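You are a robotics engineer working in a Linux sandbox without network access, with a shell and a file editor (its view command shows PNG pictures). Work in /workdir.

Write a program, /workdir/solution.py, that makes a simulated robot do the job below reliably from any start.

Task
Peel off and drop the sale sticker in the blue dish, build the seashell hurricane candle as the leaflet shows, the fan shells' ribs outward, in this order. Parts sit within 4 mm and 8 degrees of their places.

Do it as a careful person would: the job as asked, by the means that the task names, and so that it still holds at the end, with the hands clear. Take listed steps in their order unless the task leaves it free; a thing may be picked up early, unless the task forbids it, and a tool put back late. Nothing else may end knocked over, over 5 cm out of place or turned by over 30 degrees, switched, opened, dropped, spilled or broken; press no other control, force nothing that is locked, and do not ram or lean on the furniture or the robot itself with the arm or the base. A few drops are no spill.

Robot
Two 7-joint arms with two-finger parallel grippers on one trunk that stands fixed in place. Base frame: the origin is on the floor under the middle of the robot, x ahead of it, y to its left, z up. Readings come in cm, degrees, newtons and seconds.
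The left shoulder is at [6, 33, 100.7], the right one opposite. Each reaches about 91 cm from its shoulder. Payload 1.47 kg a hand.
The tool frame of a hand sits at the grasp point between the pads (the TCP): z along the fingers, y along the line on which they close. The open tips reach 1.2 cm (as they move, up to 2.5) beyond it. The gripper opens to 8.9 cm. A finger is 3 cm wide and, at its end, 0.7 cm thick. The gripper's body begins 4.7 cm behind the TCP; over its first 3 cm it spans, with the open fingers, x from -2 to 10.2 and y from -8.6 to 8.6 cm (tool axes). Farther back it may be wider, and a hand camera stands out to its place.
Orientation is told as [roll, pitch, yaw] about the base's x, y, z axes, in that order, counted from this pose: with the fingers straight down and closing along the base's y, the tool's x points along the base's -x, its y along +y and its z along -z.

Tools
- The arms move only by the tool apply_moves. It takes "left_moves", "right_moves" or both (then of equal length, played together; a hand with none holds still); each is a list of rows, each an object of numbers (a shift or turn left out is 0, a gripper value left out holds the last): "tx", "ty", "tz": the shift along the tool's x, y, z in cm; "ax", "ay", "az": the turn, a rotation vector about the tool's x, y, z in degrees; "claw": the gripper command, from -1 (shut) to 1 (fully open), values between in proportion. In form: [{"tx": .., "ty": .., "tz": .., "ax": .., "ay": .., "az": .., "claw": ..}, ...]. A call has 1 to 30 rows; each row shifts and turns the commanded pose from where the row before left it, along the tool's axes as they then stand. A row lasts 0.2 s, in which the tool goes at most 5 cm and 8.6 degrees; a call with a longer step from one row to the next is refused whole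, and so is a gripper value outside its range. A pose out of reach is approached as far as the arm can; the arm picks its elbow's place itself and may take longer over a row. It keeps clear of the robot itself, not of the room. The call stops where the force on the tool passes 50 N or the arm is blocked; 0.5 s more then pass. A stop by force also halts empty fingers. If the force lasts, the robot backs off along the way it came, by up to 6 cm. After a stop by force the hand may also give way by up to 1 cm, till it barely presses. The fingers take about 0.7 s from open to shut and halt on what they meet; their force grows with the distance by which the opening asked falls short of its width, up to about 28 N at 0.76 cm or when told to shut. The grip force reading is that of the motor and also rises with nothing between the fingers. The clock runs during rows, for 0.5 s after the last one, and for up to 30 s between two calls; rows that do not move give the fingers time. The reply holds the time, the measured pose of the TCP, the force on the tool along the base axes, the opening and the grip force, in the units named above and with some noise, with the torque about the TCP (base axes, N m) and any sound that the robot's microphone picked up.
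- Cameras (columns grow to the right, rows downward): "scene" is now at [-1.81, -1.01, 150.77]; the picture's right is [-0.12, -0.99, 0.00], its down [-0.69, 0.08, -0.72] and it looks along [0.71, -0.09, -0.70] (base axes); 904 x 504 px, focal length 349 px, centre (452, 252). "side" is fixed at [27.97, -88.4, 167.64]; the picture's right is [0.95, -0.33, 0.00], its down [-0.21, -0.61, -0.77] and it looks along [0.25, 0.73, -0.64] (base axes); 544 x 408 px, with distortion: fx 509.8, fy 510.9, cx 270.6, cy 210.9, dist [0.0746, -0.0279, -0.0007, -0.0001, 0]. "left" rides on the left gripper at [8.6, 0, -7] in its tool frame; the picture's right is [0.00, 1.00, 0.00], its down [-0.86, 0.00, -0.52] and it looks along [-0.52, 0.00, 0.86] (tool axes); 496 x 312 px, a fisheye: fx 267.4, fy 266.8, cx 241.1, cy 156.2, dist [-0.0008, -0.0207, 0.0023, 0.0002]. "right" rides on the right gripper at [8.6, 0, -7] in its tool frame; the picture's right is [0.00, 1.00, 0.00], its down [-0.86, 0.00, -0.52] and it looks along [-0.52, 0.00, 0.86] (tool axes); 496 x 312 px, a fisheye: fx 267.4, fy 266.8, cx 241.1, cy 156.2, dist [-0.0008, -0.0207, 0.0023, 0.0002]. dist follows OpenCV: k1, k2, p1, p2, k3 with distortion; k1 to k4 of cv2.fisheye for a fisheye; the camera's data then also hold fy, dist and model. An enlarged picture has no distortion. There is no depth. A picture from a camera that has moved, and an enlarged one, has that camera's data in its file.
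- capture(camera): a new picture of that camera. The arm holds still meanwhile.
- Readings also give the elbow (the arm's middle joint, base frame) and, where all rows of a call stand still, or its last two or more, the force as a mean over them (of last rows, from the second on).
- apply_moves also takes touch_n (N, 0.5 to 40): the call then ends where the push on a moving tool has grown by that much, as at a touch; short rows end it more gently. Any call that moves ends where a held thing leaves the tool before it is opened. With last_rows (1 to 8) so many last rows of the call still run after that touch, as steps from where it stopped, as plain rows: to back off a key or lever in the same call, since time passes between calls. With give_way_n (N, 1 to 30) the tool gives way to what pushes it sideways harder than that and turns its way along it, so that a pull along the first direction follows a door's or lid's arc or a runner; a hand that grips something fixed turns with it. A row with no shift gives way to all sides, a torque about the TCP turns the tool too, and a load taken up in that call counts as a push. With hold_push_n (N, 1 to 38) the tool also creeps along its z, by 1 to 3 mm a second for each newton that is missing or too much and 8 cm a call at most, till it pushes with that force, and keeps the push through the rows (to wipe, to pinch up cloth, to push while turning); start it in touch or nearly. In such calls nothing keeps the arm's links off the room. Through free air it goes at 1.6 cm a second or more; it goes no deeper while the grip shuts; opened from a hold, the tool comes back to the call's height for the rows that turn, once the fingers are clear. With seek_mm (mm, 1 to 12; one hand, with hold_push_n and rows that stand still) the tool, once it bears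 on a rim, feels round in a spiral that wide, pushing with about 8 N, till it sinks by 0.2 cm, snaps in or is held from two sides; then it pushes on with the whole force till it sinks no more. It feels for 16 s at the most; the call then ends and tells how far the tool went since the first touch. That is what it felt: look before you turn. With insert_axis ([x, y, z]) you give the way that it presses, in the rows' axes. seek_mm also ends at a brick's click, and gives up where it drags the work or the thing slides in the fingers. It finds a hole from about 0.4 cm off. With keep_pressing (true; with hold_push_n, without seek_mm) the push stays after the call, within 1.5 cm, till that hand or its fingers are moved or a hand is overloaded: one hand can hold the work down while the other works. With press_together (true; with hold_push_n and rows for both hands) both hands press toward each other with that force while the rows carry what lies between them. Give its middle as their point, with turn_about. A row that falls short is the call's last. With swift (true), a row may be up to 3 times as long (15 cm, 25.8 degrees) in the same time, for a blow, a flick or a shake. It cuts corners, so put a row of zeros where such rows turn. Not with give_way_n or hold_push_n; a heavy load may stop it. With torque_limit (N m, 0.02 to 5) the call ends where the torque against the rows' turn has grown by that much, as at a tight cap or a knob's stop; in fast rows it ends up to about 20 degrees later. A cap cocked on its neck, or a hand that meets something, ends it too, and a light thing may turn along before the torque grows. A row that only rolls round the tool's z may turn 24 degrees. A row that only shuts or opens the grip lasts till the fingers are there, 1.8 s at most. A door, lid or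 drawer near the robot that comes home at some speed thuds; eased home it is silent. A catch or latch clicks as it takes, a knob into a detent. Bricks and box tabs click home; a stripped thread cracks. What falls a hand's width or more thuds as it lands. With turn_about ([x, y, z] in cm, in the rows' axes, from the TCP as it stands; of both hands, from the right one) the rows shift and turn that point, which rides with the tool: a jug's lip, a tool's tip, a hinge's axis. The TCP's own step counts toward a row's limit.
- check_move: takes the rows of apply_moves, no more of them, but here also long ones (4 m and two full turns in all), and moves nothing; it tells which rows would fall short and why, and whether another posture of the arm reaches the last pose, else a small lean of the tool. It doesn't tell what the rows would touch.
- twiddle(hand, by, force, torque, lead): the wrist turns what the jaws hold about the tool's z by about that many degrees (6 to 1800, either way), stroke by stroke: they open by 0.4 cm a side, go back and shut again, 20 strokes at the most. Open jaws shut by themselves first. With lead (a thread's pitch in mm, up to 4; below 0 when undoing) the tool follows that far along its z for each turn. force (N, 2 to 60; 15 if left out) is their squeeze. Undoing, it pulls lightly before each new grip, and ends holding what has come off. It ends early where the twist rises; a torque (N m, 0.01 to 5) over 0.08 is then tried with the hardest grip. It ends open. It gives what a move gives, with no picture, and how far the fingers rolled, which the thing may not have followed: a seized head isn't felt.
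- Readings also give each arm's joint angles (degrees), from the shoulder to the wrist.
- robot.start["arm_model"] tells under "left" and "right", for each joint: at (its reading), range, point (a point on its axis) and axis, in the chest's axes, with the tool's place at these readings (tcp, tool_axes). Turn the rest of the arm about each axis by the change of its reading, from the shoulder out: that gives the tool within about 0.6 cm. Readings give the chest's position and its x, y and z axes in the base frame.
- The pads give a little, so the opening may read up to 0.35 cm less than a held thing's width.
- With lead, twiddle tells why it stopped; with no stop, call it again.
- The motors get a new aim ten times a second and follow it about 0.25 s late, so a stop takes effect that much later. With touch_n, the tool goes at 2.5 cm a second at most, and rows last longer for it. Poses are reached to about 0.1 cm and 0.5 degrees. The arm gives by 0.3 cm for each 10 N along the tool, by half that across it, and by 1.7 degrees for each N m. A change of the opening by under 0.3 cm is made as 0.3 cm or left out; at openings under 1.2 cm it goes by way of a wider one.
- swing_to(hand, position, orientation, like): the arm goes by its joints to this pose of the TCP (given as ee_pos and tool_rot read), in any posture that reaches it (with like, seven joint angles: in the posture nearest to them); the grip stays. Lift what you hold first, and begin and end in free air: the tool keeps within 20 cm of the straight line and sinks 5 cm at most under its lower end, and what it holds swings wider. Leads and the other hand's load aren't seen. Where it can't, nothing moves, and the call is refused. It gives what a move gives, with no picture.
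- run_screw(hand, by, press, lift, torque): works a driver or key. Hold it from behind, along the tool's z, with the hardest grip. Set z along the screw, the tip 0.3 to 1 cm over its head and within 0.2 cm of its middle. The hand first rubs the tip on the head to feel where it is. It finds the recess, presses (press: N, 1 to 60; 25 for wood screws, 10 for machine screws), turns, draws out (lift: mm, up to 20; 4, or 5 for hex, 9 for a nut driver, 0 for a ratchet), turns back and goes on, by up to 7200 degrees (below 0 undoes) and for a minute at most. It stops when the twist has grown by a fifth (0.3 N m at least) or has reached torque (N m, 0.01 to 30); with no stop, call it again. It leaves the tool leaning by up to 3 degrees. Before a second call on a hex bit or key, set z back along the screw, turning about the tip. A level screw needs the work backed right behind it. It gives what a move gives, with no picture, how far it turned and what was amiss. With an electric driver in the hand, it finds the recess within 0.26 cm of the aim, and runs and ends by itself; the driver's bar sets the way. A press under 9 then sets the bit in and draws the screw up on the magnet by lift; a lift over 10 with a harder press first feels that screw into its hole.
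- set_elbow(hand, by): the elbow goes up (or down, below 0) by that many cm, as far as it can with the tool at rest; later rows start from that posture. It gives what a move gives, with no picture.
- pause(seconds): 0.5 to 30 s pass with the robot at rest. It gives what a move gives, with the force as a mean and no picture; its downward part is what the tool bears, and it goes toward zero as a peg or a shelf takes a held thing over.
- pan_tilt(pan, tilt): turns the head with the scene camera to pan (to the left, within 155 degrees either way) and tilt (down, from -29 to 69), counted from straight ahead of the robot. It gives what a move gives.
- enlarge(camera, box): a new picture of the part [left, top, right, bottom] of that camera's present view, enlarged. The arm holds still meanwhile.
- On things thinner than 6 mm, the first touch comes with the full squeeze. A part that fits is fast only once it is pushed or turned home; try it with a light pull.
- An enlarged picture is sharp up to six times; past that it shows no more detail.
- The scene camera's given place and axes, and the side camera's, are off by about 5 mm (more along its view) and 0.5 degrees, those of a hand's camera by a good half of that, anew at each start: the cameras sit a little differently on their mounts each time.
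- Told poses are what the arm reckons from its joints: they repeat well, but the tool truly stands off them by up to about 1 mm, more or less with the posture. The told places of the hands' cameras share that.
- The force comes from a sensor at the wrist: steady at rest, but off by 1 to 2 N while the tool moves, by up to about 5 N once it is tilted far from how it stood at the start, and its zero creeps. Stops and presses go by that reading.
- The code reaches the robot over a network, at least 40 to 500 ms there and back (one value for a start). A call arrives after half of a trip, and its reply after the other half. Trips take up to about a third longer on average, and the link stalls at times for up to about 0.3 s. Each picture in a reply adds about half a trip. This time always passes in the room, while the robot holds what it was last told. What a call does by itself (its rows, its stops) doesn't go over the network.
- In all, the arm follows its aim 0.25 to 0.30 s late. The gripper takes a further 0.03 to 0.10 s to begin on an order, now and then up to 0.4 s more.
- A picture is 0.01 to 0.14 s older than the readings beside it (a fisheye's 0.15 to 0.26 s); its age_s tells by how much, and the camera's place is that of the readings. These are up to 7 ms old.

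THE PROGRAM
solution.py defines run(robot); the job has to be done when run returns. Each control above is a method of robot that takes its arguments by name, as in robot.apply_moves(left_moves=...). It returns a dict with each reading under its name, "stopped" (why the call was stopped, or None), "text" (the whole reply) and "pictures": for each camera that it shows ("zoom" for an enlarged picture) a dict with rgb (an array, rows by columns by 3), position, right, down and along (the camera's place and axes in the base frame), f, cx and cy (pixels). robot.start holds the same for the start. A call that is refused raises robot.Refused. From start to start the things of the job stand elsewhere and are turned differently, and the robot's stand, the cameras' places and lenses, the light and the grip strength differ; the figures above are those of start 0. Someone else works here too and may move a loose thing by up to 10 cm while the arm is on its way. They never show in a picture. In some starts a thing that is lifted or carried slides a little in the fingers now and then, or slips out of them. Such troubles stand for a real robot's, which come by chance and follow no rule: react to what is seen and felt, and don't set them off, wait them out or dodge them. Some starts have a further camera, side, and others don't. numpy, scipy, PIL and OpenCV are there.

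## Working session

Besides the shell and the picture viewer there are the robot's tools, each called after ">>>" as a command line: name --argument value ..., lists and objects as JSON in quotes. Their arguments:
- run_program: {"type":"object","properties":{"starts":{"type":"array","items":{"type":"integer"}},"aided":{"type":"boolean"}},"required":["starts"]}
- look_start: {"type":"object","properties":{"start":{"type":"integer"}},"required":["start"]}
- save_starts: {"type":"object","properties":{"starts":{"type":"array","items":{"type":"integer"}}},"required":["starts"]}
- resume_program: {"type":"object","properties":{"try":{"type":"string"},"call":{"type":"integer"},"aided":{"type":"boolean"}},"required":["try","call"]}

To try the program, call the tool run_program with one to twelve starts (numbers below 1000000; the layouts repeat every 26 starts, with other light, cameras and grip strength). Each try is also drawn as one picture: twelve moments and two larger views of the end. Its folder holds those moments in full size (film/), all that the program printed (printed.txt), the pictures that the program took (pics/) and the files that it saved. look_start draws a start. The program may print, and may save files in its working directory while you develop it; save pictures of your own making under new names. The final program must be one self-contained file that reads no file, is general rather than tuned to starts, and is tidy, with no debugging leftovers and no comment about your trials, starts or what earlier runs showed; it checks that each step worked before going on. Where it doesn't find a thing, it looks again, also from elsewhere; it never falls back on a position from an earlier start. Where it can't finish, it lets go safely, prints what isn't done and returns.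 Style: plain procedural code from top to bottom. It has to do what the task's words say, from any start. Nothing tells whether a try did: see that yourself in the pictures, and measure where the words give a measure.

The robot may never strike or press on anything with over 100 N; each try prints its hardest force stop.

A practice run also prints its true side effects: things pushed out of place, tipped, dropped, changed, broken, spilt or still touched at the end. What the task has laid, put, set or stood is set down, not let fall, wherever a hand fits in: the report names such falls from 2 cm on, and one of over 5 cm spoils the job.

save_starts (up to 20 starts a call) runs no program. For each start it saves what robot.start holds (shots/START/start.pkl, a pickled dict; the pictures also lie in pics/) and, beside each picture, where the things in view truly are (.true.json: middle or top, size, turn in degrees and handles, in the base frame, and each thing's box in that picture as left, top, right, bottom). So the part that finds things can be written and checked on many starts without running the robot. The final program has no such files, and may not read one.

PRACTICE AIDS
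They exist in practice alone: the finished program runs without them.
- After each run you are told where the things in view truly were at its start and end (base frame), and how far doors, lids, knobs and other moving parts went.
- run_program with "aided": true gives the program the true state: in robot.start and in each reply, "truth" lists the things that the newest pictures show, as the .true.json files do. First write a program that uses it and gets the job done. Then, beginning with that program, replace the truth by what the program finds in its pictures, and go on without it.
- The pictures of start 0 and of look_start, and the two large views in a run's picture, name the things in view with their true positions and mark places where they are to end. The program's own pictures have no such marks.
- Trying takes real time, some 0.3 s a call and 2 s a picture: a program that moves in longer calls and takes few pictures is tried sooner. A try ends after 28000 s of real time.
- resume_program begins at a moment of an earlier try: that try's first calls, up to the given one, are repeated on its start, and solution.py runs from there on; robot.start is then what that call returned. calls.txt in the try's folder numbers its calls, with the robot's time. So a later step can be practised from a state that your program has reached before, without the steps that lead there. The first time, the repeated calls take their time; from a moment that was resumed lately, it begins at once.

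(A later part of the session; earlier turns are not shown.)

```bash
cd /workdir && cat p5_find.py
```

```text
# ---------------------------------------------------------------- looking

def mount(hand):
    p, R = pose(hand)
    return dict(position=p + R @ LENS, right=R[:, 1], down=R @ np.cross(LENS_AXIS, [0, 1, 0]), along=R @ LENS_AXIS)


def enlarged(camera, aim, half):
    """A sharp picture that reaches about half (cm) to each side of aim, or None if the camera doesn't see it."""
    place = {} if camera == "scene" else mount(camera)
    lens = dict(S["lenses"][camera], **place)
    q = np.array([lens["right"], lens["down"], lens["along"]]) @ (aim - lens["position"])
    off_axis = np.arctan2(length(q[:2]), q[2])
    middle = lens["f"] * unit(q[:2]) * (np.tan(off_axis) if camera == "scene" else off_axis) + [lens["cx"], lens["cy"]]
    size = np.array(lens["rgb"].shape[1::-1])
    reach = lens["f"] * half / length(q) * np.array([size[0] / size[1] if camera == "scene" else 1, 1])
    box = np.r_[np.clip(middle - reach, 0, size), np.clip(middle + reach, 0, size)]
    if q[2] < 0 or (box[2:] - box[:2] < reach).any():
        return None
    picture = S["robot"].enlarge(camera=camera, box=[int(v) for v in box])["pictures"]["zoom"]
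    return as_view(dict(picture, **place), camera, aim)


def as_view(picture, camera, aim):
    solids = [placed(grid(*zip(low, high)), *pose(hand)) for hand in SHOULDER
              for low, high in gripper_boxes(opening(hand))[:6 if hand == camera else None]]
    solids += [link for hand in SHOULDER if hand != camera for link in arm_links(hand)]
    return hide([dict(picture, camera=camera, aim=aim, solids=solids)], [])[0]


def hide(views, things):
    """Marks what the grippers and the opaque things cover in the views."""
    for view in views:
        mask, (eye, axes) = np.zeros(view["rgb"].shape[:2], np.uint8), camera_pose(view)
        for points in view["solids"] + [surface_of(t) for t in things if t["kind"] not in ("glass", "chimney")]:
            if ((points - eye) @ axes[:, 2]).min() > 1:
                cv2.fillConvexPoly(mask, cv2.convexHull(pixels(view, points).astype(np.int32)), 1)
        view.update(hidden=cv2.dilate(mask, np.ones((5, 5), np.uint8)) > 0, band=None)
    return views


def unobstructed(views, thing):
    """The views, with what stands in front of the thing marked as hidden, and so the part of a peg that is sunk."""
    for view in views:
        distance = length((centre_of(thing) - view["position"])[:2])
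        hide([view], [t for t in others(thing) if length((centre_of(t) - view["position"])[:2]) < distance])
        if thing["kind"] in ("fan", "spiral") and tilt_of(thing["Q"]) < 20 and 0.7 < level(thing["p"]) - thing["p"][2] < 1.7:
            view["band"] = level(thing["p"]), np.inf
    return views


def look(cameras, aim, half):
    wait()
    views = [enlarged(camera, aim, half) for camera in cameras]
    return [view for view in views if view]


def look_from(hand, aim, side, distance, half):
    """Takes a hand's camera to about that distance from aim, on that side as seen from its shoulder."""
    ahead, lowest = azimuth(aim - SHOULDER[hand]), 107.5 if S["unsure"] else 100
    lean, swing, extra = grid(np.arange(0, 41, 8), np.arange(-45, 46, 15), np.arange(0, 17, 2)).T
    R = turn(np.outer(lean, heading(ahead - 90))) @ tool_axes(ahead + side + swing)
    p = aim - R @ LENS - R @ LENS_AXIS * (distance + extra)[:, None]
    reach, roll = stretch(hand, p, R)
    cloud = placed(gripper_points(8.89), p, R)
    free = (cloud[..., 2].min(1) > lowest) & (S["unsure"] or (clearance(cloud, others()) > 1.5) & (cloud[..., 2] > safe_level(cloud)).all(1))
    cost = np.where(free & (reach < 63.5) & (roll < 150), lean + 0.7 * abs(swing) + 2 * extra, np.inf)
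    if np.isinf(cost.min()):
        return []
    park(other_hand(hand))
    travel(hand, p[cost.argmin()], R[cost.argmin()], 8.89)
    views = look([hand], aim, half)
    if S["calibrated"][hand] < 0.9:
        calibrate(hand)
    return views


def both_sides(aim, distance, half):
    hand = min(SHOULDER, key=lambda h: length(aim - SHOULDER[h]))
    return look_from(hand, aim, 120, distance, half) + look_from(hand, aim, -120, distance, half)


def calibrate(hand):
    """Finds how a hand's camera sits on its mount from the open fingers' edges, and keeps the best fit so far."""
    (p, R), before = pose(hand), S["correction"][hand]
    view = enlarged(hand, p + 0.5 * R[:, 2], 7)
    view["hidden"][:] = False
    S["correction"][hand] = np.zeros(6)
    score = snap(dict(kind="fingers", p=p, Q=R), view, (0.5, 0.3, 0.15, 0.1), np.array([0.2] * 3 + [0.3] * 3), True)["score"]
    if score > S["calibrated"][hand]:
        S["calibrated"][hand] = score
    else:
        S["correction"][hand] = before


def colour_at(view, points):
    """The colour ratios at points, and which of the points show in the view."""
    u = pixels(view, points)
    i, j, shown = usable(view, u[..., 0] + 1j * u[..., 1])
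    return colours(view)[i, j, 1:], shown


def blue(ratios):
    return ratios[..., 0] < -0.12


def yellow(ratios):
    return (ratios[..., 1] > 1.3) & (ratios[..., 0] < 0.42 * ratios[..., 1])


def share(views, points, colour):
    """For each batch of points, the part of them that shows in this colour."""
    samples = [colour_at(view, points) for view in views]
    return sum((colour(ratios) & shown).sum(-1) for ratios, shown in samples) / (sum(shown.sum(-1) for _, shown in samples) + 1)


def orange(ratios):
    return (ratios[..., 1] > 0.8) & (ratios[..., 0] > 0.2)


def pink(ratios):
    return ratios[..., 0] - 0.45 * ratios[..., 1] > 0.09


# ---------------------------------------------------------------- finding the things

TINT = {"fan": pink, "candle": orange, "dish": blue}
LEAST_SCORE = {"fan": 0.3, "spiral": 0.3, "glass": 0.35, "candle": 0.4, "chimney": 0.38}
STEP = {"fan": 0.25, "spiral": 0.2, "glass": 0.25, "candle": 0.4, "chimney": 0.5}


def tinted(thing, views):
    """Whether the thing's middle has the colour of its kind."""
    core = centre_of(thing) + grid(span(0, 0.3, 0.15), span(0, 0.3, 0.15), span(0.3, 0.6, 0.15)) @ thing["Q"].T
    if thing["kind"] == "spiral":
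        return paleness(views, centre_of(thing)[None])[0] > 0
    return thing["kind"] not in TINT or share(views, core, TINT[thing["kind"]]) > 0.5


def places(middle, half, step):
    """Points round middle that lie within the working area, at the level of what is under them."""
    points = grid(span(middle[0], half, step), span(middle[1], half, step), [COUNTER])
    x, y, _ = ((points - S["board"]["p"]) @ S["board"]["Q"]).T
    free = np.hypot(x - PITCHER[2, 0], y - PITCHER[2, 1]) > PITCHER[2, 3]
    points = points[free & (x > -13) & (x < np.where(y > 13, 22, 13)) & (abs(y) < 44)]
    return np.c_[points[:, :2], level(points)]


def resting(kind, points, fallen):
    """The poses in which a thing may stand, or else lie or lean, with its middle over the points."""
    if fallen:
        towards, tilt = grid(np.arange(0, 360, 15), [55, 90] if kind == "spiral" else [90]).T
        Q, lift = leaning(towards, tilt), np.where(tilt < 90, 2, BODY[kind][:, 3].max())
    elif kind == "chimney":
        Q, lift = leaning(np.arange(0, 361, 45), np.r_[0, [9] * 8]), MIDDLE[kind] + np.r_[0, [0.8] * 8]
    else:
        Q = yawed(np.arange(0, 360, 15) if kind == "fan" else [0])
        lift = np.full(len(Q), MIDDLE[kind])
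    p = points[:, None] + np.outer(lift, UP) - Q[:, :, 2] * MIDDLE[kind]
    return p.reshape(-1, 3), np.tile(Q, (len(points), 1, 1))


def refit(thing, views):
    """Fits a thing anew near its pose, keeping an upright one upright on its level."""
    views = unobstructed(views, thing)
    if thing["kind"] == "chimney":
        return settle(thing, views, [0.4, 0.4, 0.3], [3, 3, 0], BROAD)
    if tilt_of(thing["Q"]) > 12:
        return settle(thing, views, [0.25] * 3, [7] * 3)
    return settle(thing, views, [0.25, 0.25, 0], [0, 0, 5 * (thing["kind"] == "fan")])


def standing_poses(kind, middle, half):
    """Upright poses round middle: in the holes of the rack and the bed, and anywhere else clear of them."""
    p, Q = resting(kind, places(middle, half, STEP[kind]), False)
    for t in [carried(t, S["board"]["p"], S["board"]["Q"]) for t in RACK_SEATS] + [seat(k) for k in range(len(SEATS))]:
        if t["kind"] == kind and abs(t["p"] - middle)[:2].max() < half + 1:
            clear = length((p - t["p"])[:, :2]) > (1.3 if kind == "fan" else 0.7)
            p, Q = np.vstack([p[clear], [t["p"]]]), np.vstack([Q[clear], [t["Q"]]])
    return p, Q


def standing_ones(kind, views, middle, half, count):
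    found = [refit(t, views) for t in peaks(kind, hide(views, others()), *standing_poses(kind, middle, half), 0.4 * STEP[kind], count)]
    return [t for t in found if tinted(t, views)]


def paleness(views, centres):
    """How much whiter the views are at the centres than round them, as a spiral shell is."""
    ring = np.vstack([heading(np.arange(0, 360, 45)) * 0.45, heading(np.arange(0, 360, 30)) * 2.2])
    total, count = 0, 0.2
    for view in views:
        ratios, shown = colour_at(view, centres[:, None] + ring)
        warm = np.where(shown, ratios @ [-0.5, 1], 0.3)
        seen = shown[:, :8].mean(1) > 0.6
        contrast = np.clip(np.percentile(warm[:, 8:], 65, axis=1) - warm[:, :8].mean(1), -0.08, 0.08)
        total, count = total + seen * np.where(warm[:, :8].mean(1) > 0.1, contrast, -0.08), count + seen
    return total / count


def distinctness(kind, views, p, Q, blur):
    """Agreement that a long straight edge can't give: it has to fall off along the thing's axis."""
    score = agreement(kind, views, p, Q, blur)
    best, result = np.argsort(-score)[:4000], score - 1
    p, Q = p[best], Q[best]
    shifted = np.maximum(*[agreement(kind, views, p + shift * Q[:, :, 2], Q, blur) for shift in (-3, 3)])
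    colour = 2 * paleness(views, p + Q[:, :, 2] * MIDDLE[kind]) if kind == "spiral" else 0
    result[best] = score[best] - 0.7 * np.clip(shifted, 0, None) + colour
    return result


def fallen_ones(kind, views, middle, half, count):
    """Scans each view alone, as the height of a fallen thing is open, and then asks all views along that line of sight."""
    points, found = places(middle, half, 1.25 * STEP[kind]), []
    if half > 15:
        points = points[length((points - S["bed"]["p"])[:, :2]) > 8.5]
    for view in hide(views, others()):
        likely = points[np.maximum(*[paleness([view], points + z * UP) for z in (1, 2)]) > 0.025] if kind == "spiral" else points
        for t in peaks(kind, [view], *resting(kind, likely, True), 0.4 * STEP[kind], count, distinctness) if len(likely) else []:
            ray = centre_of(t) - view["position"]
            height, swing, tilt = grid(span(0, 1.4, 0.2), [-10, 0, 10, 170, 180, 190], np.arange(40, 111, 10)).T
            Q = leaning(azimuth(t["Q"][:, 2]) + swing, tilt)
            found += peaks(kind, views, centre_of(t) + np.outer(height / ray[2], ray) - Q[:, :, 2] * MIDDLE[kind], Q, 0.1, 1, distinctness)
    found = [refit(t, views) for t in sorted(found, key=lambda t: -t["score"])[:2 * count]]
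    return [dict(t, score=distinctness(kind, views, t["p"][None], t["Q"][None], 0.04)[0]) for t in found]


def blobs(kind, views, middle, half, count):
    """The places that show in the kind's colour from all sides."""
    points, found = places(middle, half, 0.4), []
    if not views or not len(points):
        return found
    radius, height = {"fan": (0.5, 1.8), "candle": (1.6, 2.3), "dish": (3.6, 1.3)}[kind]
    disc = np.vstack([heading(np.arange(0, 360, 30)) * radius * k for k in (0.3, 0.7, 1)]) + height * UP
    score = share(views, points[:, None] + disc, TINT[kind])
    while len(found) < count and score.max() > 0.35:
        near = length((points - points[score.argmax()])[:, :2]) < radius + 2
        found.append(dict(kind=kind, p=points[near & (score > 0.9 * score.max())].mean(0), Q=np.eye(3), score=score.max()))
        score = np.where(near, 0, score)
    return found


def patch_of_sticker(glass, turned):
    across, height = grid(span(0, 16, 4), span(5.6, 2.1, 0.3)).T
    return (heading(np.add.outer(turned, across)) * 2.85 + np.outer(height, UP)) @ glass["Q"].T + glass["p"]


def with_sticker(glass, views):
    """The glass with its x axis turned to where the sticker shows."""
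    angles = np.arange(-30, 31, 2) if glass.get("sticker") else np.arange(-180, 180, 2)
    score = share(hide(views, []), patch_of_sticker(glass, angles), yellow)
    if score.max() < 0.06 or not glass.get("sticker") and tilt_of(glass["Q"]) > 30:
        return glass
    weight = np.clip(score - 0.7 * score.max(), 0, None) * (abs(wrap(angles - angles[score.argmax()])) < 30)
    return dict(glass, Q=glass["Q"] @ yawed(azimuth(weight @ heading(angles))), sticker=True)


def best(found):
    return max(found, key=lambda t: t["score"], default=None)


def same_turn(bed):
    """The bed looks alike every quarter turn; this keeps the numbering of its seats."""
    turned = azimuth(bed["Q"][:, 0]) - azimuth(S["bed"]["Q"][:, 0])
    return dict(bed, Q=bed["Q"] @ yawed(wrap(turned, 90) - turned))


def find_bed():
    """Finds the bed with the head camera, wherever it stands; says whether it did."""
    S["lenses"]["scene"] = S["robot"].capture(camera="scene")["pictures"]["scene"]
    whole = as_view(S["lenses"]["scene"], "scene", np.array([54, 0, WAX]))
    places = upright(span(54, 20, 0.4), span(0, 32, 0.4), [BED_FLOOR], [azimuth(S["bed"]["Q"][:, 0])])
    for x, y, _ in [t["p"] for t in peaks("laden bed", [whole], *places, 0.3, 2) + [S["bed"]] if "p" in t]:
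        views = look(["scene"], np.array([x, y, WAX]), 10)
        rough = peaks("bed", views, *upright(span(x, 0.8, 0.2), span(y, 0.8, 0.2), [BED_FLOOR], np.arange(0, 90, 3)), 0.1)[0]
        bed = settle(dict(same_turn(rough), kind="laden bed"), views, [0.3, 0.3, 0], [0, 0, 4], BROAD[2:])
        if bed["score"] > 0.25:
            S["bed"] = dict(bed, kind="bed")
            return True
    return False


def fit_bed(views):
    covering = S["loose"] + [held(hand) for hand in SHOULDER if held(hand)]
    return settle(dict(S["bed"], kind="laden bed"), hide(views, covering), [0.5, 0.5, 0], [0, 0, 3], BROAD[2:] + (0.03, 0.03))


def measure_bed(views):
    """Measures the bed in a hand camera's view; says whether it stands about where it did."""
    bed = fit_bed(views)
    found = bed["score"] > 0.33 - 0.012 * len(S["seated"])
    if found:
        S["bed"] = dict(bed, kind="bed")
    return found


def track_bed(hand):
    """Measures the bed with the hand's camera, or else with the head's; says whether it stands about where it did."""
    return any(measure_bed(look([camera], S["bed"]["p"] + UP, 9)) for camera in (hand, "scene"))


def align_head(views):
    """Shifts the head camera's mounting till it sees the bed where the hand's camera has measured it."""
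    for view in [view for view in views if view["camera"] == "scene"]:
        seen = fit_bed([view])
        if seen["score"] > 0.3 and length(seen["p"] - S["bed"]["p"]) < 0.5:
            S["correction"]["scene"][:3] += camera_pose(view)[1].T @ (S["bed"]["p"] - seen["p"])


def find_board(views):
    """The board with its rack is the frame for everything that lies round the bed."""
    x, y, _ = S["bed"]["p"]
    rough = peaks("board", views, *upright(span(x, 12, 0.3), span(y, 16, 0.3), [BOARD], span(0, 6, 1.5)), 0.2)[0]
    S["board"] = settle(rough, views, [0.3, 0.3, 0], [0, 0, 0.7])
    check(S["board"]["score"] > 0.2, "the board wasn't found")


def sits_in(thing, place):
    turned = thing["kind"] == "fan" and thing["Q"][:, 0] @ place["Q"][:, 0] < 0.9
    slack = {"candle": 0.6, "chimney": 0.6, "fan": 0.32}.get(thing["kind"], 0.4)
    return length(centre_of(thing) - centre_of(place)) < slack and tilt_of(thing["Q"]) < 8 and not turned


def in_seat(number, views):
    """The part as it shows in its seat, straight or not, or None."""
    place = seat(number)
    seen = settle(place, unobstructed(views, place), [0.12, 0.12, 0.12], [2.5, 2.5, 0])
    if seen["score"] > 0.38 and (place["kind"] != "candle" or tinted(seen, views)):
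        return dict(kind=seen["kind"], p=seen["p"], Q=seen["Q"], score=1)


def sight(thing, views):
    """The thing as it now shows at or near its place, or None."""
    seen, least = refit(thing, views), LEAST_SCORE[thing["kind"]]
    if tilt_of(thing["Q"]) < 12 and "seat" not in thing and seen["score"] < 1.5 * least:
        for other in peaks(thing["kind"], views, *standing_poses(thing["kind"], thing["p"], 3), 0.1):
            other = refit(dict(thing, **other), views)
            seen = other if other["score"] > seen["score"] + 0.1 else seen
    stayed = length(centre_of(seen) - centre_of(thing)) < 0.25
    if seen["score"] < (least if stayed or tinted(seen, views) else 1.5 * least):
        return None
    return with_sticker(seen, views) if thing.get("sticker") else seen


def inspect(thing):
    """Looks closely from two sides at a thing that may have fallen over; returns it as it lies, or None."""
    centre, kind = centre_of(thing), thing["kind"]
    views = both_sides(centre, 20, 6)
    if len(views) < 2:
        return None
    trials = grid(*[span(0, 0.4, 0.4)] * 3, np.arange(0, 360, 10), [0, 40, 55, 70, 85, 100])
    Q = leaning(trials[:, 3], trials[:, 4])
    p = centre + trials[:, :3] - Q[:, :, 2] * MIDDLE[kind]
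    seen = refit(peaks(kind, unobstructed(views, thing), p, Q, 0.1, 1, distinctness)[0], views)
    score = distinctness(kind, views, seen["p"][None], seen["Q"][None], 0.04)[0]
    return dict(seen, score=score) if score > 0.52 and tinted(seen, views) and surface_of(seen)[:, 2].min() > COUNTER - 0.6 else None


def missing(kind):
    wanted = max(1, sum(s["kind"] == kind for s in SEATS))
    return wanted - sum(t["kind"] == kind for t in others())


def is_new(thing):
    return all(length((centre_of(t) - centre_of(thing))[:2]) > 0.8 * BODY[t["kind"]][:, 3].max() + 1.1 for t in others())


def note(found, least=0):
    """Adds the best of the things found to the loose or the seated ones, as far as some are still missing."""
    for thing in sorted(filter(None, found), key=lambda t: -t["score"]):
        if thing["score"] > least and missing(thing["kind"]):
            seats = [k for k, s in enumerate(SEATS) if s["kind"] == thing["kind"] and sits_in(thing, seat(k))]
            if seats and seats[0] not in S["seated"]:
                S["seated"].append(seats[0])
            elif thing["score"] == 1 or is_new(thing):
                S["named"] += 1
                S["loose"].append(dict(thing, name=S["named"]))


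def search(areas):
    """Looks for all that is missing in areas, which are (views, middle, half the width)."""
    note([t for area in areas for t in blobs("dish", *area, 1)])
    for kind in ("candle", "chimney", "glass", "fan", "spiral"):
        if missing(kind):
            spots = [(views, t["p"], 2) for views, *rest in areas for t in blobs(kind, views, *rest, 5)] if kind in TINT else areas
            note([t for spot in spots for t in standing_ones(kind, *spot, 1 if kind in TINT else 6)], 1.15 * LEAST_SCORE[kind])
    for kind in ("candle", "glass", "spiral"):
        if missing(kind):
            spots = [(views, t["p"], 3) for views, *rest in areas for t in blobs(kind, views, *rest, 1)] if kind in TINT else areas
            tried = []
            for thing in sorted([t for spot in spots for t in fallen_ones(kind, *spot, 4)], key=lambda t: -t["score"]):
                if missing(kind) and len(tried) < 4 and is_new(thing) and all(length(centre_of(thing) - c) > 2 for c in tried):
                    tried.append(centre_of(thing))
                    note([inspect(thing)])


def survey():
    """Finds the bed, the board and every loose thing anew, and checks what has been set."""
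    S["unsure"], S["loose"] = True, []
    for hand in SHOULDER:
        park(hand)
    for pan in (-6, -25, 15):
        if pan != S["pan"]:
            S["robot"].pan_tilt(pan=pan, tilt=46)
            S["pan"], S["correction"]["scene"] = pan, np.zeros(6)
        if find_bed():
            break
    else:
        check(False, "the wax bed wasn't found")
    middle, rough = S["bed"]["p"] + 1.2 * UP, S["bed"]
    head = [look(["scene"], middle + [2, y, 0], half) for y, half in ((0, 10), (-24, 15), (24, 15))]
    views = look_from("right", middle, 135, 24, 9)
    if not measure_bed(views):
        check(measure_bed(look_from("right", middle, -135, 24, 9)), "the wax bed couldn't be measured")
    S["correction"]["scene"][:3] += camera_pose(head[0][0])[1].T @ (S["bed"]["p"] - rough["p"])
    snap(S["bed"], hide(head[0], others())[0], (0.3, 0.1), np.array([0.5, 0.5, 0.7, 0.5, 0.5, 0.5]), True)
    find_board(head[1] + head[2])
    if S["doubted"] is not None:
        S["seated"] = [k for k in S["seated"] if k != S["doubted"]]
        note([in_seat(S["doubted"], both_sides(centre_of(seat(S["doubted"])), 20, 8) + head[0])])
        S["doubted"] = None
    areas = []
    for hand, y, views in (("right", -22, head[1]), ("left", 22, head[2])):
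        middle = on_board(2, y, 94)
        areas.append((views + look_from(hand, middle, 140, 34, 21) + look_from(hand, middle, -140, 34, 21), middle, 22))
    S["board"] = settle(S["board"], areas[1][0], [0.2, 0.2, 0], [0, 0, 0.4])
    search(areas)
    for x, y in grid([-5, 11], [36, 18, 0, -18, -36]):
        if any(missing(kind) for kind in BODY if kind != "bed"):
            search([(both_sides(on_board(x, y, 93), 26, 13), on_board(x, y, 93), 10)])
    if S["sticker"] == "on the glass":
        S["loose"] = [with_sticker(t, areas[int(t["p"][1] > S["bed"]["p"][1])][0]) if t["kind"] == "glass" else t for t in S["loose"]]
    S["unsure"] = False
```

```bash
cd /workdir && cat p6_plan.py
```

```text
# ---------------------------------------------------------------- choosing hand and grip
# Per kind: the width between the pads, the opening to come and go with, the height needed for a straight way in
# or out, and the variants: (sideways place and height of the grip on the thing, shift across the pad, depth of
# the fingertips past it, lean, cost). Each variant is tried with the camera on every side of the thing.

LEANS = (0, 12, -12, 24, -24)
GRIP = {
    "dish": (0.2, 4, 2, [(1.3, 6.2, 0, 0, lean, 0) for lean in LEANS]),
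    "fan": (0.75, 1.9, 2.2, [(0, 3.1, 0, 1 - abs(lean) / 150, lean, 0.12 * max(0, -lean)) for lean in LEANS]),
    "spiral": (2.03, 2.9, 2.2, [(0, 2.75, 0, 0.8, lean, 0.05 * max(0, -lean)) for lean in LEANS]
               + [(0, 2.7, shift, 0.55, lean, 1 + 2 * shift ** 2 + abs(lean) / 20) for lean in range(-132, 133, 12) for shift in (0, 0.7, -0.7, 1.2, -1.2)]),
    "astride": (2.2, 2.2, 1, [(0, 2.7, 0, -0.6, lean, 0) for lean in range(-132, 133, 6)]),
    "glass": (5.6, 6.8, 5, [(0, 5.4, 0, depth, lean, 1.3 - depth) for lean in LEANS for depth in (1.3, 0.7)]
              + [(0, 4.4, 0, 1, lean, 3) for lean in range(-90, 91, 15)]),
    "candle": (4.5, 5.9, 5.4, [(0, 5.6, 0, depth, lean, 3 * (0.9 - depth)) for lean in LEANS for depth in (0.9, 0.5, 0.2)]
               + [(0, 5, 0, 1, lean, 3) for lean in range(-90, 91, 15)]),
    "chimney": (0.45, 2.6, 6, [(side, 10.6, 0, 1.4, lean, 0) for lean in LEANS for side in (6.25, -6.25)]),
}


def camera_sides(kind):
    return np.array([90, 270]) if kind == "fan" else np.arange(0, 360, 15)


def grips(thing):
    """The tool's poses for all grips of a thing, indexed by camera side and variant."""
    width, _, _, variants = GRIP[thing["kind"]]
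    side, height, shift, depth, lean, _ = np.array(variants).T
    R = tool_axes(0 * lean, lean)
    p = np.c_[0 * side, side, height] + R[..., 0] * shift[:, None] + R[..., 2] * (depth - tip_length(width))[:, None]
    around = thing["Q"] @ yawed(camera_sides(thing["kind"]))
    middle = thing["p"] + thing["Q"][:, 0] * (0.25 if thing["kind"] == "fan" else 0)
    return middle + p @ np.swapaxes(around, 1, 2), around[:, None] @ R


def awkwardness(hand, p, R, width, things, headroom=0):
    """A cost for each pose of the hand; it is infinite out of reach and where the gripper would touch something."""
    reach, roll = np.maximum(stretch(hand, p, R), stretch(hand, p + headroom * UP, R))
    slope = np.degrees(np.arccos(np.clip(-R[..., 2, 2], -1, 1)))
    cost = 0.3 * np.clip(reach - 61, 0, None) + 0.05 * np.clip(roll - 115, 0, None) + 0.03 * slope + 0.1 * np.clip(slope - 45, 0, None)
    fine = (reach < 64) & (roll < 153) & (slope < 64 + 10 * S["slack"])
    if fine.any():
        cloud = placed(gripper_points(width), p[fine], R[fine])
        room, floor = clearance(cloud, things), (cloud[..., 2] - safe_level(cloud)).min(-1)
        squeeze = 5 * np.clip(1.3 - room, 0, None) ** 2 + 30 * np.clip(0.15 - floor, 0, None)
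        cost[fine] += np.where((room > 0.25 - 0.5 * S["slack"]) & (floor > 0.15 - S["slack"]), squeeze, np.inf)
    return np.where(fine, cost, np.inf)


def strains(thing, hand):
    """The cost of each grip of the thing where it stands."""
    (p, R), (_, wide, headroom, variants) = grips(thing), GRIP[thing["kind"]]
    fine = abs(R[..., 2, 1]) < 0.27
    if thing.get("sticker"):
        fine &= abs(wrap(camera_sides("glass"), 180))[:, None] <= 30
    cost = np.full(fine.shape, np.inf)
    cost[fine] = awkwardness(hand, p[fine], R[fine], wide, others(thing), headroom * (0.3 + 0.7 * ("seat" in thing)))
    return cost + np.array(variants)[:, 5] + thing.get("extra", 0)


def keyed(thing):
    """Whether the thing's turn about its own axis matters."""
    return thing["kind"] == "fan" or thing.get("sticker", False)


def rolled_level(thing):
    """A fallen round thing with its own y axis level, so that two of the camera sides close the fingers level."""
    if tilt_of(thing["Q"]) < 12 or keyed(thing):
        return thing
    return dict(thing, Q=leaning(azimuth(thing["Q"][:, 2]), tilt_of(thing["Q"])))


def ways(things, goals, hands=SHOULDER):
    """For each hand, thing and goal, the easiest grip that takes the thing there, if there is one."""
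    plans = []
    for hand in hands if things and goals else []:
        starts = [(thing, strains(thing, hand)) for thing in map(rolled_level, things)]
        for j, goal in enumerate(goals if any(np.isfinite(start).any() for _, start in starts) else []):
            end = strains(dict(goal, name=things[0].get("name")) if len(things) == 1 else goal, hand)
            for i, (thing, start) in enumerate(starts):
                total = start + (end if keyed(goal) else end.min(0))
                total += S["troubles"] * 0.3 * np.random.default_rng(S["troubles"]).random(total.shape)
                cost = total.min() + (length(pose(hand)[0] - PARKED[hand][0]) < 2) - 0.02 * goal["p"][0]
                plans.append(dict(cost=cost, hand=hand, thing=thing, goal=goal, grip=np.unravel_index(total.argmin(), total.shape), pair=(i, j)))
    return sorted([plan for plan in plans if np.isfinite(plan["cost"])], key=lambda plan: plan["cost"])


def choose(things, goals, hands=SHOULDER):
    return next(iter(ways(things, goals, hands)), None)


def share_out(things, goals):
    """The first move of the easiest way to share the things out among the goals, or None."""
    plans, cost = ways(things, goals), np.full((len(things), len(goals)), 30.0)
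    for plan in plans[::-1]:
        cost[plan["pair"]] = plan["cost"]
    pairs = list(zip(*linear_sum_assignment(cost)))
    return next((plan for plan in plans if plan["pair"] in pairs), None)


def free_spots(thing, count=6):
    """Flat places on the board or the rack with room round them, as upright poses of the thing."""
    radius = BODY[thing["kind"]][:, 3].max()
    points = on_board(*grid(np.arange(-7.5, 8, 1.5), np.arange(-30, 31, 1.5)).T, BOARD)
    points[:, 2] = level(points, radius + 1)
    holes = np.array([carried(t, S["board"]["p"], S["board"]["Q"])["p"] for t in RACK_SEATS])
    flat = (level(points, -radius - 0.5) == points[:, 2]) & (points[:, 2] < WAX) & (length((points[:, None] - holes)[..., :2]).min(1) > 2.5)
    room = np.where(flat, clearance(points[:, None] * [1, 1, 0], others(thing)) - radius, 0)
    score, spots = np.where(room > 2, np.minimum(room, 5) - 0.1 * length(points - S["bed"]["p"]), -np.inf), []
    while len(spots) < count and np.isfinite(score.max()):
        spots.append(dict(kind=thing["kind"], p=points[score.argmax()], Q=np.eye(3), name=thing.get("name")))
        score[length(points - spots[-1]["p"]) < 6] = -np.inf
    if keyed(thing):
        return [dict(spot, Q=yawed(a), sticker=thing.get("sticker", False)) for spot in spots for a in range(0, 360, 45)]
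    return spots


def laid_down(spot, towards):
    Q, kind = leaning(towards, 85 if spot["kind"] == "spiral" else 90), spot["kind"]
    return dict(spot, Q=Q, p=spot["p"] + UP * BODY[kind][:, 3].max() - Q[:, 2] * MIDDLE[kind])


def by_way_of_spot(thing, goals, hands):
    """A move to a free spot from which the thing can be taken to a goal; a fallen thing may have to be laid down there first."""
    onward = [dict(spot, extra=plan["cost"]) for spot in free_spots(thing) for plan in [choose([spot], goals, hands)] if plan]
    plan = choose([thing], onward)
    if plan or tilt_of(thing["Q"]) < 30:
        return plan
    lying = [(laid_down(spot, towards), spot) for spot in onward[:3] for towards in (180, 135, 225, 90, 270)]
    return choose([thing], [dict(a, extra=then["cost"]) for a, b in lying for then in [choose([a], [b])] if then])


def rolling_clear(thing):
    """A sideways push for a fallen spiral that lies too close to something for the fingers, or None."""
    plans, thing = [], rolled_level(thing)
    for hand in SHOULDER:
        for way in (thing["Q"][:, 1], -thing["Q"][:, 1]):
            cost = strains(dict(thing, kind="astride", p=thing["p"] + 0.45 * way), hand) + strains(dict(thing, p=thing["p"] + 2 * way), hand).min()
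            plans.append(dict(cost=cost.min(), hand=hand, thing=thing, way=way, grip=np.unravel_index(cost.argmin(), cost.shape)))
    return min([plan for plan in plans if np.isfinite(plan["cost"])], key=lambda plan: plan["cost"], default=None)


def make_way(things, goals, hands=SHOULDER):
    """A move that brings one of the things nearer to a goal which no single grip takes it to, or None."""
    for thing in things:
        plan = by_way_of_spot(thing, goals, hands) or thing["kind"] == "spiral" and tilt_of(thing["Q"]) > 70 and rolling_clear(thing)
        if plan:
            return plan
    movable = [t for t in S["loose"] if t["kind"] != "dish" and t["name"] not in S["shifted"]]
    for neighbour in sorted(movable, key=lambda t: min(length(t["p"] - thing["p"]) for thing in things)):
        if 0 < min(length(neighbour["p"] - thing["p"]) for thing in things) < 14:
            plan = choose([neighbour], [spot for spot in free_spots(neighbour) if all(length(spot["p"] - t["p"]) > 14 for t in things)])
            if plan:
                return dict(plan, shifting=True)


def next_move(kind):
    """The next move toward filling the seats of a kind; a far seat may be filled from a near one by the other hand."""
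    numbers = [k for k, s in enumerate(SEATS) if s["kind"] == kind]
    empty, filled = [target(k) for k in numbers if k not in S["seated"]], [seat(k) for k in numbers if k in S["seated"]]
    loose = [t for t in S["loose"] if t["kind"] == kind]
    check(loose, f"a {kind} wasn't found")
    for S["slack"] in (0, 0.25, 0.5):
        plan = share_out(loose, empty) or choose([s for s in filled if choose(loose, [s])], empty) or make_way(loose, empty)
        if plan:
            return plan
```

```bash
cd /workdir && cat p7_job.py
```

```text
# ---------------------------------------------------------------- picking and placing

# PLAY: how far a held thing is apt to slide down in the fingers, and to swing about three axes.
# HOVER: the heights over its seat at which it is looked at on the way down.

HOVER = {"fan": (6.2, 3.8, 2.1), "spiral": (6.2, 3.8, 2.1), "glass": (7.2, 2.1), "candle": (7.5, 5.5), "chimney": (9.6, 6, 2.1)}
PLAY = {"fan": (0.04, [0, 1.2, 0]), "spiral": (0.04, [3, 4, 0]), "glass": (0.4, [0.4, 1, 0]), "candle": (0.4, [0.3, 0.5, 0]), "chimney": (0.3, [1, 2, 1.5])}


def gripping(hand, kind):
    return abs(opening(hand) - GRIP[kind][0]) < {"chimney": 0.33, "fan": 0.12}.get(kind, 0.4)


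def holding(hand):
    return opening(hand) > 0.1


def forget(thing):
    S["loose"] = [t for t in S["loose"] if t["name"] != thing.get("name")]
    S["seated"] = [k for k in S["seated"] if k != thing.get("seat")]


def clear_of(thing, p, R):
    """How far the hand has to rise from a grip for its fingertips to be above the thing."""
    tips = placed(gripper_points(GRIP[thing["kind"]][1]), p, R)[:, 2].min()
    return surface_of(thing)[:, 2].max() + 1.2 + 1.8 * thing.get("sticker", 0) - tips


def close_views(hand, thing):
    """Close pictures of a thing from the hand and, unless the arm is in the way, from the head."""
    views = look([hand, "scene"], centre_of(thing), 3 + 1.3 * BODY[thing["kind"]][:, 3].max())
    return [view for view in views if view["camera"] == hand or colour_at(view, surface_of(thing))[1].mean() > 0.15]


def pick(plan):
    """Looks from above, goes down, looks again and grips; plans anew if the thing has moved."""
    hand, thing, kind = plan["hand"], plan["thing"], plan["thing"]["kind"]
    park(other_hand(hand))
    p, R = (a[plan["grip"]] for a in grips(thing))
    above = clear_of(thing, p, R) * UP
    travel(hand, p + above, within_reach(hand, p + above, R), GRIP[kind][1])
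    for attempt in range(4):
        seen = sight(thing, close_views(hand, thing))
        check(seen, f"the {kind} isn't where it was")
        moved, thing = length(centre_of(seen) - centre_of(thing)), seen
        if "name" in thing:
            S["loose"] = [thing if t["name"] == thing["name"] else t for t in S["loose"]]
        down = length(pose(hand)[0] - p) < 0.4
        if down and moved < 0.3:
            break
        if down or moved > 1:
            rise(hand, max(0.1, (p + above - pose(hand)[0])[2]))
        if moved > 1:
            return False
        p, R = (a[plan["grip"]] for a in grips(thing))
        go(hand, [(p + above - 0.5 * UP, within_reach(hand, p + above, R))])
        if move(hand, [(p, R)], step=0.5, touch_n=4):
            rise(hand, (p + above - pose(hand)[0])[2])
    else:
        check(False, f"the fingers didn't get round the {kind}")
    set_jaws(hand, 0)
    if not gripping(hand, kind):
        set_jaws(hand, GRIP[kind][1])
        check(False, f"the {kind} wasn't gripped")
    p, R = (a[plan["grip"]] for a in grips(thing))
    load = relative(thing, p, R)
    load["p"] += (p - pose(hand)[0]) @ R * [1, 0, 1]
    forget(thing)
    S["held"][hand] = dict({key: load[key] for key in load if key != "seat"}, grip=plan["grip"], origin=thing)
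    stopped = rise(hand, 2, 0.6)
    check(not stopped and holding(hand), f"the {kind} didn't come up: {stopped}")
    return True


def measure_held(hand, views):
    """Measures how the thing sits in the fingers; it may have slid or swung there. For a shell, the peg counts most."""
    thing, (p, R) = held(hand), pose(hand)
    across = unit(np.cross(R[:, 1], UP))
    axes = np.array([across, R[:, 1], np.cross(across, R[:, 1])]).T
    slide, twist = PLAY[thing["kind"]]
    seen = settle(thing, views, [0.12, 0.02 if thing["kind"] == "fan" else 0.08, slide], twist, axes=axes)
    peg = [dict(view, band=(0, seen["p"][2] + 1.5)) for view in views]
    if thing["kind"] == "fan":
        seen = settle(seen, peg, [0.06, 0.02, 0], [3, 0, 0], FINE, axes)
    elif thing["kind"] == "spiral" and tilt_of(seen["Q"]) < 30:
        seen = settle(seen, peg, [0.06, 0.04, 0], [0, 0, 0], FINE[2:], axes)
    if seen["score"] > 0.15:
        S["held"][hand] = relative(with_sticker(seen, views) if thing.get("sticker") else seen, p, R)


def tool_for(hand, goal, side):
    """The tool's pose that brings the held thing to the goal."""
    load = S["held"][hand]
    R = grips(goal)[1][side, load["grip"][1]]
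    R = turn(np.degrees(np.cross(R @ load["Q"][:, 2], goal["Q"][:, 2]))) @ R
    return goal["p"] - R @ load["p"], R


def easiest_goal(hand, goals):
    load, options = S["held"][hand], []
    for goal in goals:
        cost = strains(goal, hand)[:, load["grip"][1]]
        side = load["grip"][0] if keyed(goal) else cost.argmin()
        options.append((cost[side], side, goal))
    cost, side, goal = min(options, key=lambda option: option[0], default=(np.inf, 0, None))
    check(np.isfinite(cost), f"there is no place to set the {load['kind']} down")
    return goal, side


def aim_at(hand, goal, side):
    """Brings the held thing just over the goal, measuring it and the bed on the way; returns the goal as it now is.

    The hand's pictures from all heights count together, as only the held thing keeps its place in them.
    """
    kind, sunk, earlier = goal["kind"], goal.get("sunk", 0), []
    heights = HOVER[kind] if "seat" in goal else (sunk + 4, sunk + 1.5)
    for attempt in range(3):
        p, R = tool_for(hand, goal, side)
        travel(hand, p + heights[0] * UP, within_reach(hand, p + heights[0] * UP, R))
        if "seat" not in goal or track_bed(hand):
            break
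        check(attempt < 2 and find_bed(), "the wax bed isn't where it was")
        goal, side = easiest_goal(hand, [target(goal["seat"])])
    for height in heights:
        if height < heights[0]:
            p, R = tool_for(hand, goal, side)
            go(hand, [(p + height * UP, within_reach(hand, p + height * UP, R))], step=0.5, touch_n=4)
        views = close_views(hand, dict(held(hand), p=held(hand)["p"] - UP))
        if "seat" in goal:
            if height == heights[1 if kind == "chimney" else -1]:
                check(track_bed(hand), "the wax bed has moved")
            align_head(views)
            goal = target(goal["seat"])
        unobstructed(views, held(hand))
        if height < heights[0] or kind not in ("fan", "spiral"):
            measure_held(hand, views + [dict(view, aim=centre_of(held(hand)), **mount(hand)) for view in earlier])
        earlier += views[:1]
    return goal, side


def is_down(hand, goal):
    """Whether the held thing has gone all the way in; the hand also stops high if the thing has slid in the fingers."""
    thing, sunk = held(hand), goal.get("sunk", 0)
    high = (thing["p"] - goal["p"])[2]
    if high < 0.55 or high > sunk + 2:
        return high < 0.55
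    views = close_views(hand, thing)
    heights = [0, high, sunk - 0.1] if high > sunk > 0 else [0, high]
    trials = [dict(thing, p=thing["p"] + (height - high) * UP) for height in heights]
    scores = [settle(t, unobstructed(views, t), [0.1, 0.1, 0.08], [2, 2, 0])["score"] for t in trials]
    chosen = np.argmax(np.array(scores) + 0.05 * (np.array(heights) > 0))
    S["held"][hand] = relative(trials[chosen], *pose(hand))
    return chosen == 0


def lower(hand, goal, side, aside=0):
    """Lowers the held thing straight into its place, or a little aside, with two light pushes; says whether it went in."""
    (p, R), sunk = tool_for(hand, goal, side), goal.get("sunk", 0)
    if np.any(aside):
        rise(hand, sunk + 0.4 - (pose(hand)[0] - p)[2], 0.6)
    go(hand, [(p + aside + (sunk + 0.6) * UP, R)], step=0.3, touch_n=3)
    wait()
    for force in (3, 4) if sunk else (3,):
        move(hand, [(p + aside - 0.3 * UP, R)], step=0.4 if sunk > 2 else 0.16, touch_n=force)
        check(holding(hand), f"the {goal['kind']} left the fingers")
        if (held(hand)["p"] - goal["p"])[2] < 0.55:
            return True
    return False


def insert(hand, goal, side):
    """Brings the held thing into the goal. If it lands on a rim, taps round that spot, aims anew, and at last feels for the hole."""
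    for attempt in range(3):
        goal, side = aim_at(hand, goal, side)
        if lower(hand, goal, side) or is_down(hand, goal):
            return goal
        if "sunk" in goal:
            ring = heading(np.array([0, 180, 90, 270]) + 45 * attempt) @ goal["Q"].T
            if any(lower(hand, goal, side, aside) for aside in ring * (0.1 + 0.04 * attempt + 0.04 * BODY[goal["kind"]][:, 3].max())):
                return goal
            if attempt == 2:
                send(hand, [{"tx": 0.0}] * 5, hold_push_n=5, seek_mm=3, insert_axis=[float(v) for v in -pose(hand)[1][2]])
            if is_down(hand, goal):
                return goal
        rise(hand, 1.5, 0.6)
    check(False, f"the {goal['kind']} didn't go into its place")


def place(hand, goals):
    """Sets the held thing down at the easiest of the goals, and looks how it sits."""
    goal, side = easiest_goal(hand, goals)
    kind, S["doubted"] = goal["kind"], goal.get("seat")
    goal = insert(hand, goal, side)
    thing = dict(held(hand), p=goal["p"], Q=held(hand)["Q"] if goal.get("sticker") else goal["Q"])
    set_jaws(hand, GRIP[kind][1])
    S["held"][hand] = None
    check(not rise(hand, clear_of(thing, *pose(hand)), 1.5), "the hand didn't come free")
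    if "seat" in goal:
        S["seated"].append(goal["seat"])
        track_bed(hand)
        seen = in_seat(goal["seat"], close_views(hand, goal))
        forget(goal)
    else:
        seen = dict(kind=kind, p=thing["p"], Q=thing["Q"], sticker=goal.get("sticker", False), score=1)
        seen = inspect(seen) if tilt_of(goal["Q"]) > 30 else seen
    check(seen, f"the {kind} isn't where it was set")
    note([seen])
    S["doubted"] = None


def roll_clear(plan):
    """Sets the fingertips astride the top of a fallen spiral and draws it sideways."""
    hand, thing, way = plan["hand"], plan["thing"], plan["way"]
    park(other_hand(hand))
    p, R = (a[plan["grip"]] for a in grips(dict(thing, kind="astride", p=thing["p"] + 0.45 * way)))
    travel(hand, p + 2 * UP, R, GRIP["astride"][1])
    seen = sight(thing, close_views(hand, thing))
    check(seen and length(centre_of(seen) - centre_of(thing)) < 1, "the spiral isn't where it was")
    p = p + centre_of(seen) - centre_of(thing)
    go(hand, [(p + UP, R)])
    move(hand, [(p - 0.1 * UP, R)], step=0.1, touch_n=2)
    move(hand, [(pose(hand)[0] + 2.4 * way, R)], step=0.3, touch_n=8)
    rise(hand, 4, 1)
    forget(thing)
    seen = inspect(dict(seen, p=seen["p"] + 2 * way))
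    check(seen, "the spiral has rolled away")
    note([seen])


def transfer(plan):
    check(plan, "no grip was found")
    if "way" in plan:
        roll_clear(plan)
    elif pick(plan):
        place(plan["hand"], [plan["goal"]])
        if plan.get("shifting"):
            S["shifted"].append(S["named"])


# ---------------------------------------------------------------- the sticker

PEEL_PATH = ((1, 0.6), (1.8, 1.8), (2.6, 2.8), (3.4, 3.8), (4.6, 4.4), (7, 4.4))


def pinch_pose(glass, lean):
    """The left tool's pose on the sticker's free tab; it leans away from the right hand, which leans by lean."""
    R = glass["Q"] @ turn([0, 60 - lean, 0]) @ tool_axes(-90)
    return glass["p"] + glass["Q"] @ [2.6, 0, 6.95] - R[:, 2] * tip_length(0.2), R


def peeling_places():
    """Poses of the glass low over the bed, the sticker to the left, at which both hands have room."""
    off_middle, lean = abs(camera_sides("glass") - 180)[:, None], np.array(GRIP["glass"][3])[:, 4]
    extra = np.where((off_middle <= 30) & np.isin(lean, (12, 24)), 0.08 * off_middle + 0.05 * (24 - lean), np.inf)
    goals = []
    for shift in grid([-7, -3], [-3, 2, 7], [3, 7]):
        goal = dict(kind="glass", p=S["bed"]["p"] + shift, Q=yawed(90), sticker=True)
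        p, R = pinch_pose(goal, 18)
        path = p + [[0, 0, 0], [0, 4.6, -4.4], [0, 7, -4.4]]
        cost = awkwardness("left", path, np.tile(R, (3, 1, 1)), 2.2, [t for t in others() if t["kind"] != "glass"], 3).max()
        if np.isfinite(cost) and clearance(surface_of(goal)[None], [t for t in others() if t["kind"] != "glass"])[0] > 1:
            goals.append(dict(goal, extra=extra + cost + 0.3 * shift[2]))
    return goals


def peel():
    """The right hand holds the glass while the left pinches the sticker's tab and pulls it outward and down."""
    glasses = [t for t in S["loose"] if t["kind"] == "glass"]
    check(glasses, "the glass wasn't found")
    if tilt_of(glasses[0]["Q"]) > 30:
        transfer(make_way(glasses, free_spots(glasses[0])))
        return survey()
    check(glasses[0].get("sticker"), "the sticker wasn't seen on the glass")
    goals = peeling_places()
    plan = choose(glasses, goals, ["right"])
    if not plan:
        return transfer(make_way(glasses, goals, ["right"]))
    if not pick(plan):
        return
    travel("right", *tool_for("right", plan["goal"], plan["grip"][0]))
    lean = GRIP["glass"][3][plan["grip"][1]][4]
    for attempt in range(3):
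        p, R = pinch_pose(held("right"), lean)
        if not attempt:
            travel("left", p - 10 * R[:, 2], R, 2.2)
        go("left", [(p - 4 * R[:, 2], R)], step=2)
        measure_held("right", look(["left", "right", "scene"], centre_of(held("right")) + UP, 6))
        glass = held("right")
        p, R = pinch_pose(glass, lean)
        go("left", [(p - 3 * R[:, 2], R)])
        move("left", [(p, R)], step=0.5, touch_n=4)
        set_jaws("left", 0)
        if opening("left") > 0.07:
            move("left", [(p + glass["Q"] @ [out, 0, -down], R) for out, down in PEEL_PATH], step=0.3)
            left_on = share(look(["right", "scene"], centre_of(glass), 6), patch_of_sticker(held("right"), 0), yellow)
            if left_on < 0.1 and opening("left") > 0.07:
                S["sticker"], S["held"]["right"]["sticker"] = "in the hand", False
                return
            check(left_on >= 0.1, "the sticker has left the fingers")
        set_jaws("left", 2.2)
    check(False, "the sticker didn't come off")


def find_dish(middle, half):
    """Looks for the dish round middle and notes where it stands; returns it, or None."""
    for dish in blobs("dish", look(["left", "scene"], middle, half), middle, half, 1):
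        S["loose"] = [t for t in S["loose"] if t["kind"] != "dish"]
        note([dict(dish, score=1)])
        return S["loose"][-1]


def drop_sticker():
    """Lets the sticker go low over the dish, and looks whether it lies in it."""
    dish = next((t for t in S["loose"] if t["kind"] == "dish"), None)
    for attempt in range(4):
        if not dish:
            park("left")
            dish = find_dish(on_board(0, 22, 93), 22) or find_dish(on_board(0, -22, 93), 22)
        check(dish, "the blue dish wasn't found")
        cost = strains(dish, "left")
        check(np.isfinite(cost.min()), "the blue dish is out of reach")
        p, R = (a[np.unravel_index(cost.argmin(), cost.shape)] for a in grips(dish))
        travel("left", p + 5 * UP, within_reach("left", p + 5 * UP, R))
        was, dish = dish, find_dish(dish["p"], 13)
        if dish and length(dish["p"] - was["p"]) < 1.2:
            break
    else:
        check(False, "the hand didn't get over the blue dish")
    go("left", [(p + dish["p"] - was["p"], R)], step=1.5)
    S["sticker"] = "let go"
    set_jaws("left", GRIP["dish"][1])
    rise("left", 7)
    inside = dish["p"] + UP + np.vstack([heading(np.arange(0, 360, 5)) * r for r in np.arange(0.2, 3.4, 0.2)])
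    if share(look(["left", "scene"], dish["p"], 7), inside, yellow) > 0.01:
        S["sticker"] = "in the dish"


# ---------------------------------------------------------------- the job

def put_down(hand):
    load = S["held"][hand]
    origin = [load["origin"]] if "seat" in load["origin"] or load["kind"] == "fan" else []
    spots = free_spots(load)
    place(hand, origin + [dict(spot, extra=3) for spot in spots]
          + [dict(laid_down(spot, a), extra=9) for spot in spots for a in range(0, 360, 45) if tilt_of(load["origin"]["Q"]) > 30])


def let_go(hand):
    """Lowers what the hand holds till it touches, opens, and draws back."""
    p, R = pose(hand)
    move(hand, [(p - (surface_of(held(hand))[:, 2].min() - COUNTER) * UP, R)], step=0.3, touch_n=3)
    set_jaws(hand, GRIP[S["held"][hand]["kind"]][1])
    S["held"][hand] = None


def recover():
    """After a mishap: empties the hands safely and lifts them clear."""
    for hand in SHOULDER:
        if not holding(hand):
            S["held"][hand] = None
        p, R = pose(hand)
        if length(p - pose(other_hand(hand))[0]) < 20 and not S["held"][hand]:
            move(hand, [(p - 8 * R[:, 2], R)], step=1.5)
        elif p[2] < 108 and not S["held"][hand]:
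            rise(hand, 6, 1.5)
    for hand in SHOULDER:
        if S["held"][hand]:
            try:
                park(other_hand(hand))
                put_down(hand)
            except (RuntimeError, S["robot"].Refused) as trouble:
                print("While setting down:", trouble)
                if S["held"][hand]:
                    let_go(hand)
                rise(hand, 6, 1.5)
    S["unsure"] = S["sticker"] != "in the hand"


def undone():
    sticker = [] if S["sticker"] in ("let go", "in the dish") else ["sticker"]
    return sticker + [s["kind"] for k, s in enumerate(SEATS) if k not in S["seated"]]


def step():
    if S["unsure"]:
        survey()
    elif S["sticker"] == "in the hand":
        drop_sticker()
    elif S["held"]["right"]:
        park("left")
        put_down("right")
    elif S["sticker"] == "on the glass":
        peel()
    else:
        transfer(next_move(undone()[0]))


def run(robot):
    S.update(robot=robot, reading=robot.start, arm_model=robot.start["arm_model"], held=dict.fromkeys(SHOULDER), loose=[], seated=[], shifted=[], named=0,
             troubles=0, slack=0, doubted=None, unsure=True, pan=None, sticker="on the glass", bed=dict(Q=np.eye(3)), calibrated=dict.fromkeys(SHOULDER, 0),
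             correction={camera: np.zeros(6) for camera in ("left", "right", "scene")},
             lenses={hand: robot.capture(camera=hand)["pictures"][hand] for hand in SHOULDER})
    for _ in range(70):
        if S["troubles"] > 9 or not (undone() or S["unsure"]):
            break
        try:
            step()
        except (RuntimeError, robot.Refused) as trouble:
            print("Trouble:", trouble)
            S["troubles"] += 1
            recover()
    for hand in SHOULDER:
        try:
            park(hand)
        except (RuntimeError, robot.Refused) as trouble:
            print("Trouble:", trouble)
    if S["sticker"] == "let go":
        print("The sticker was let go over the dish, but wasn't seen in it.")
    print("Not done: " + ", ".join(undone()) if undone() else "The hurricane candle is built.")
```

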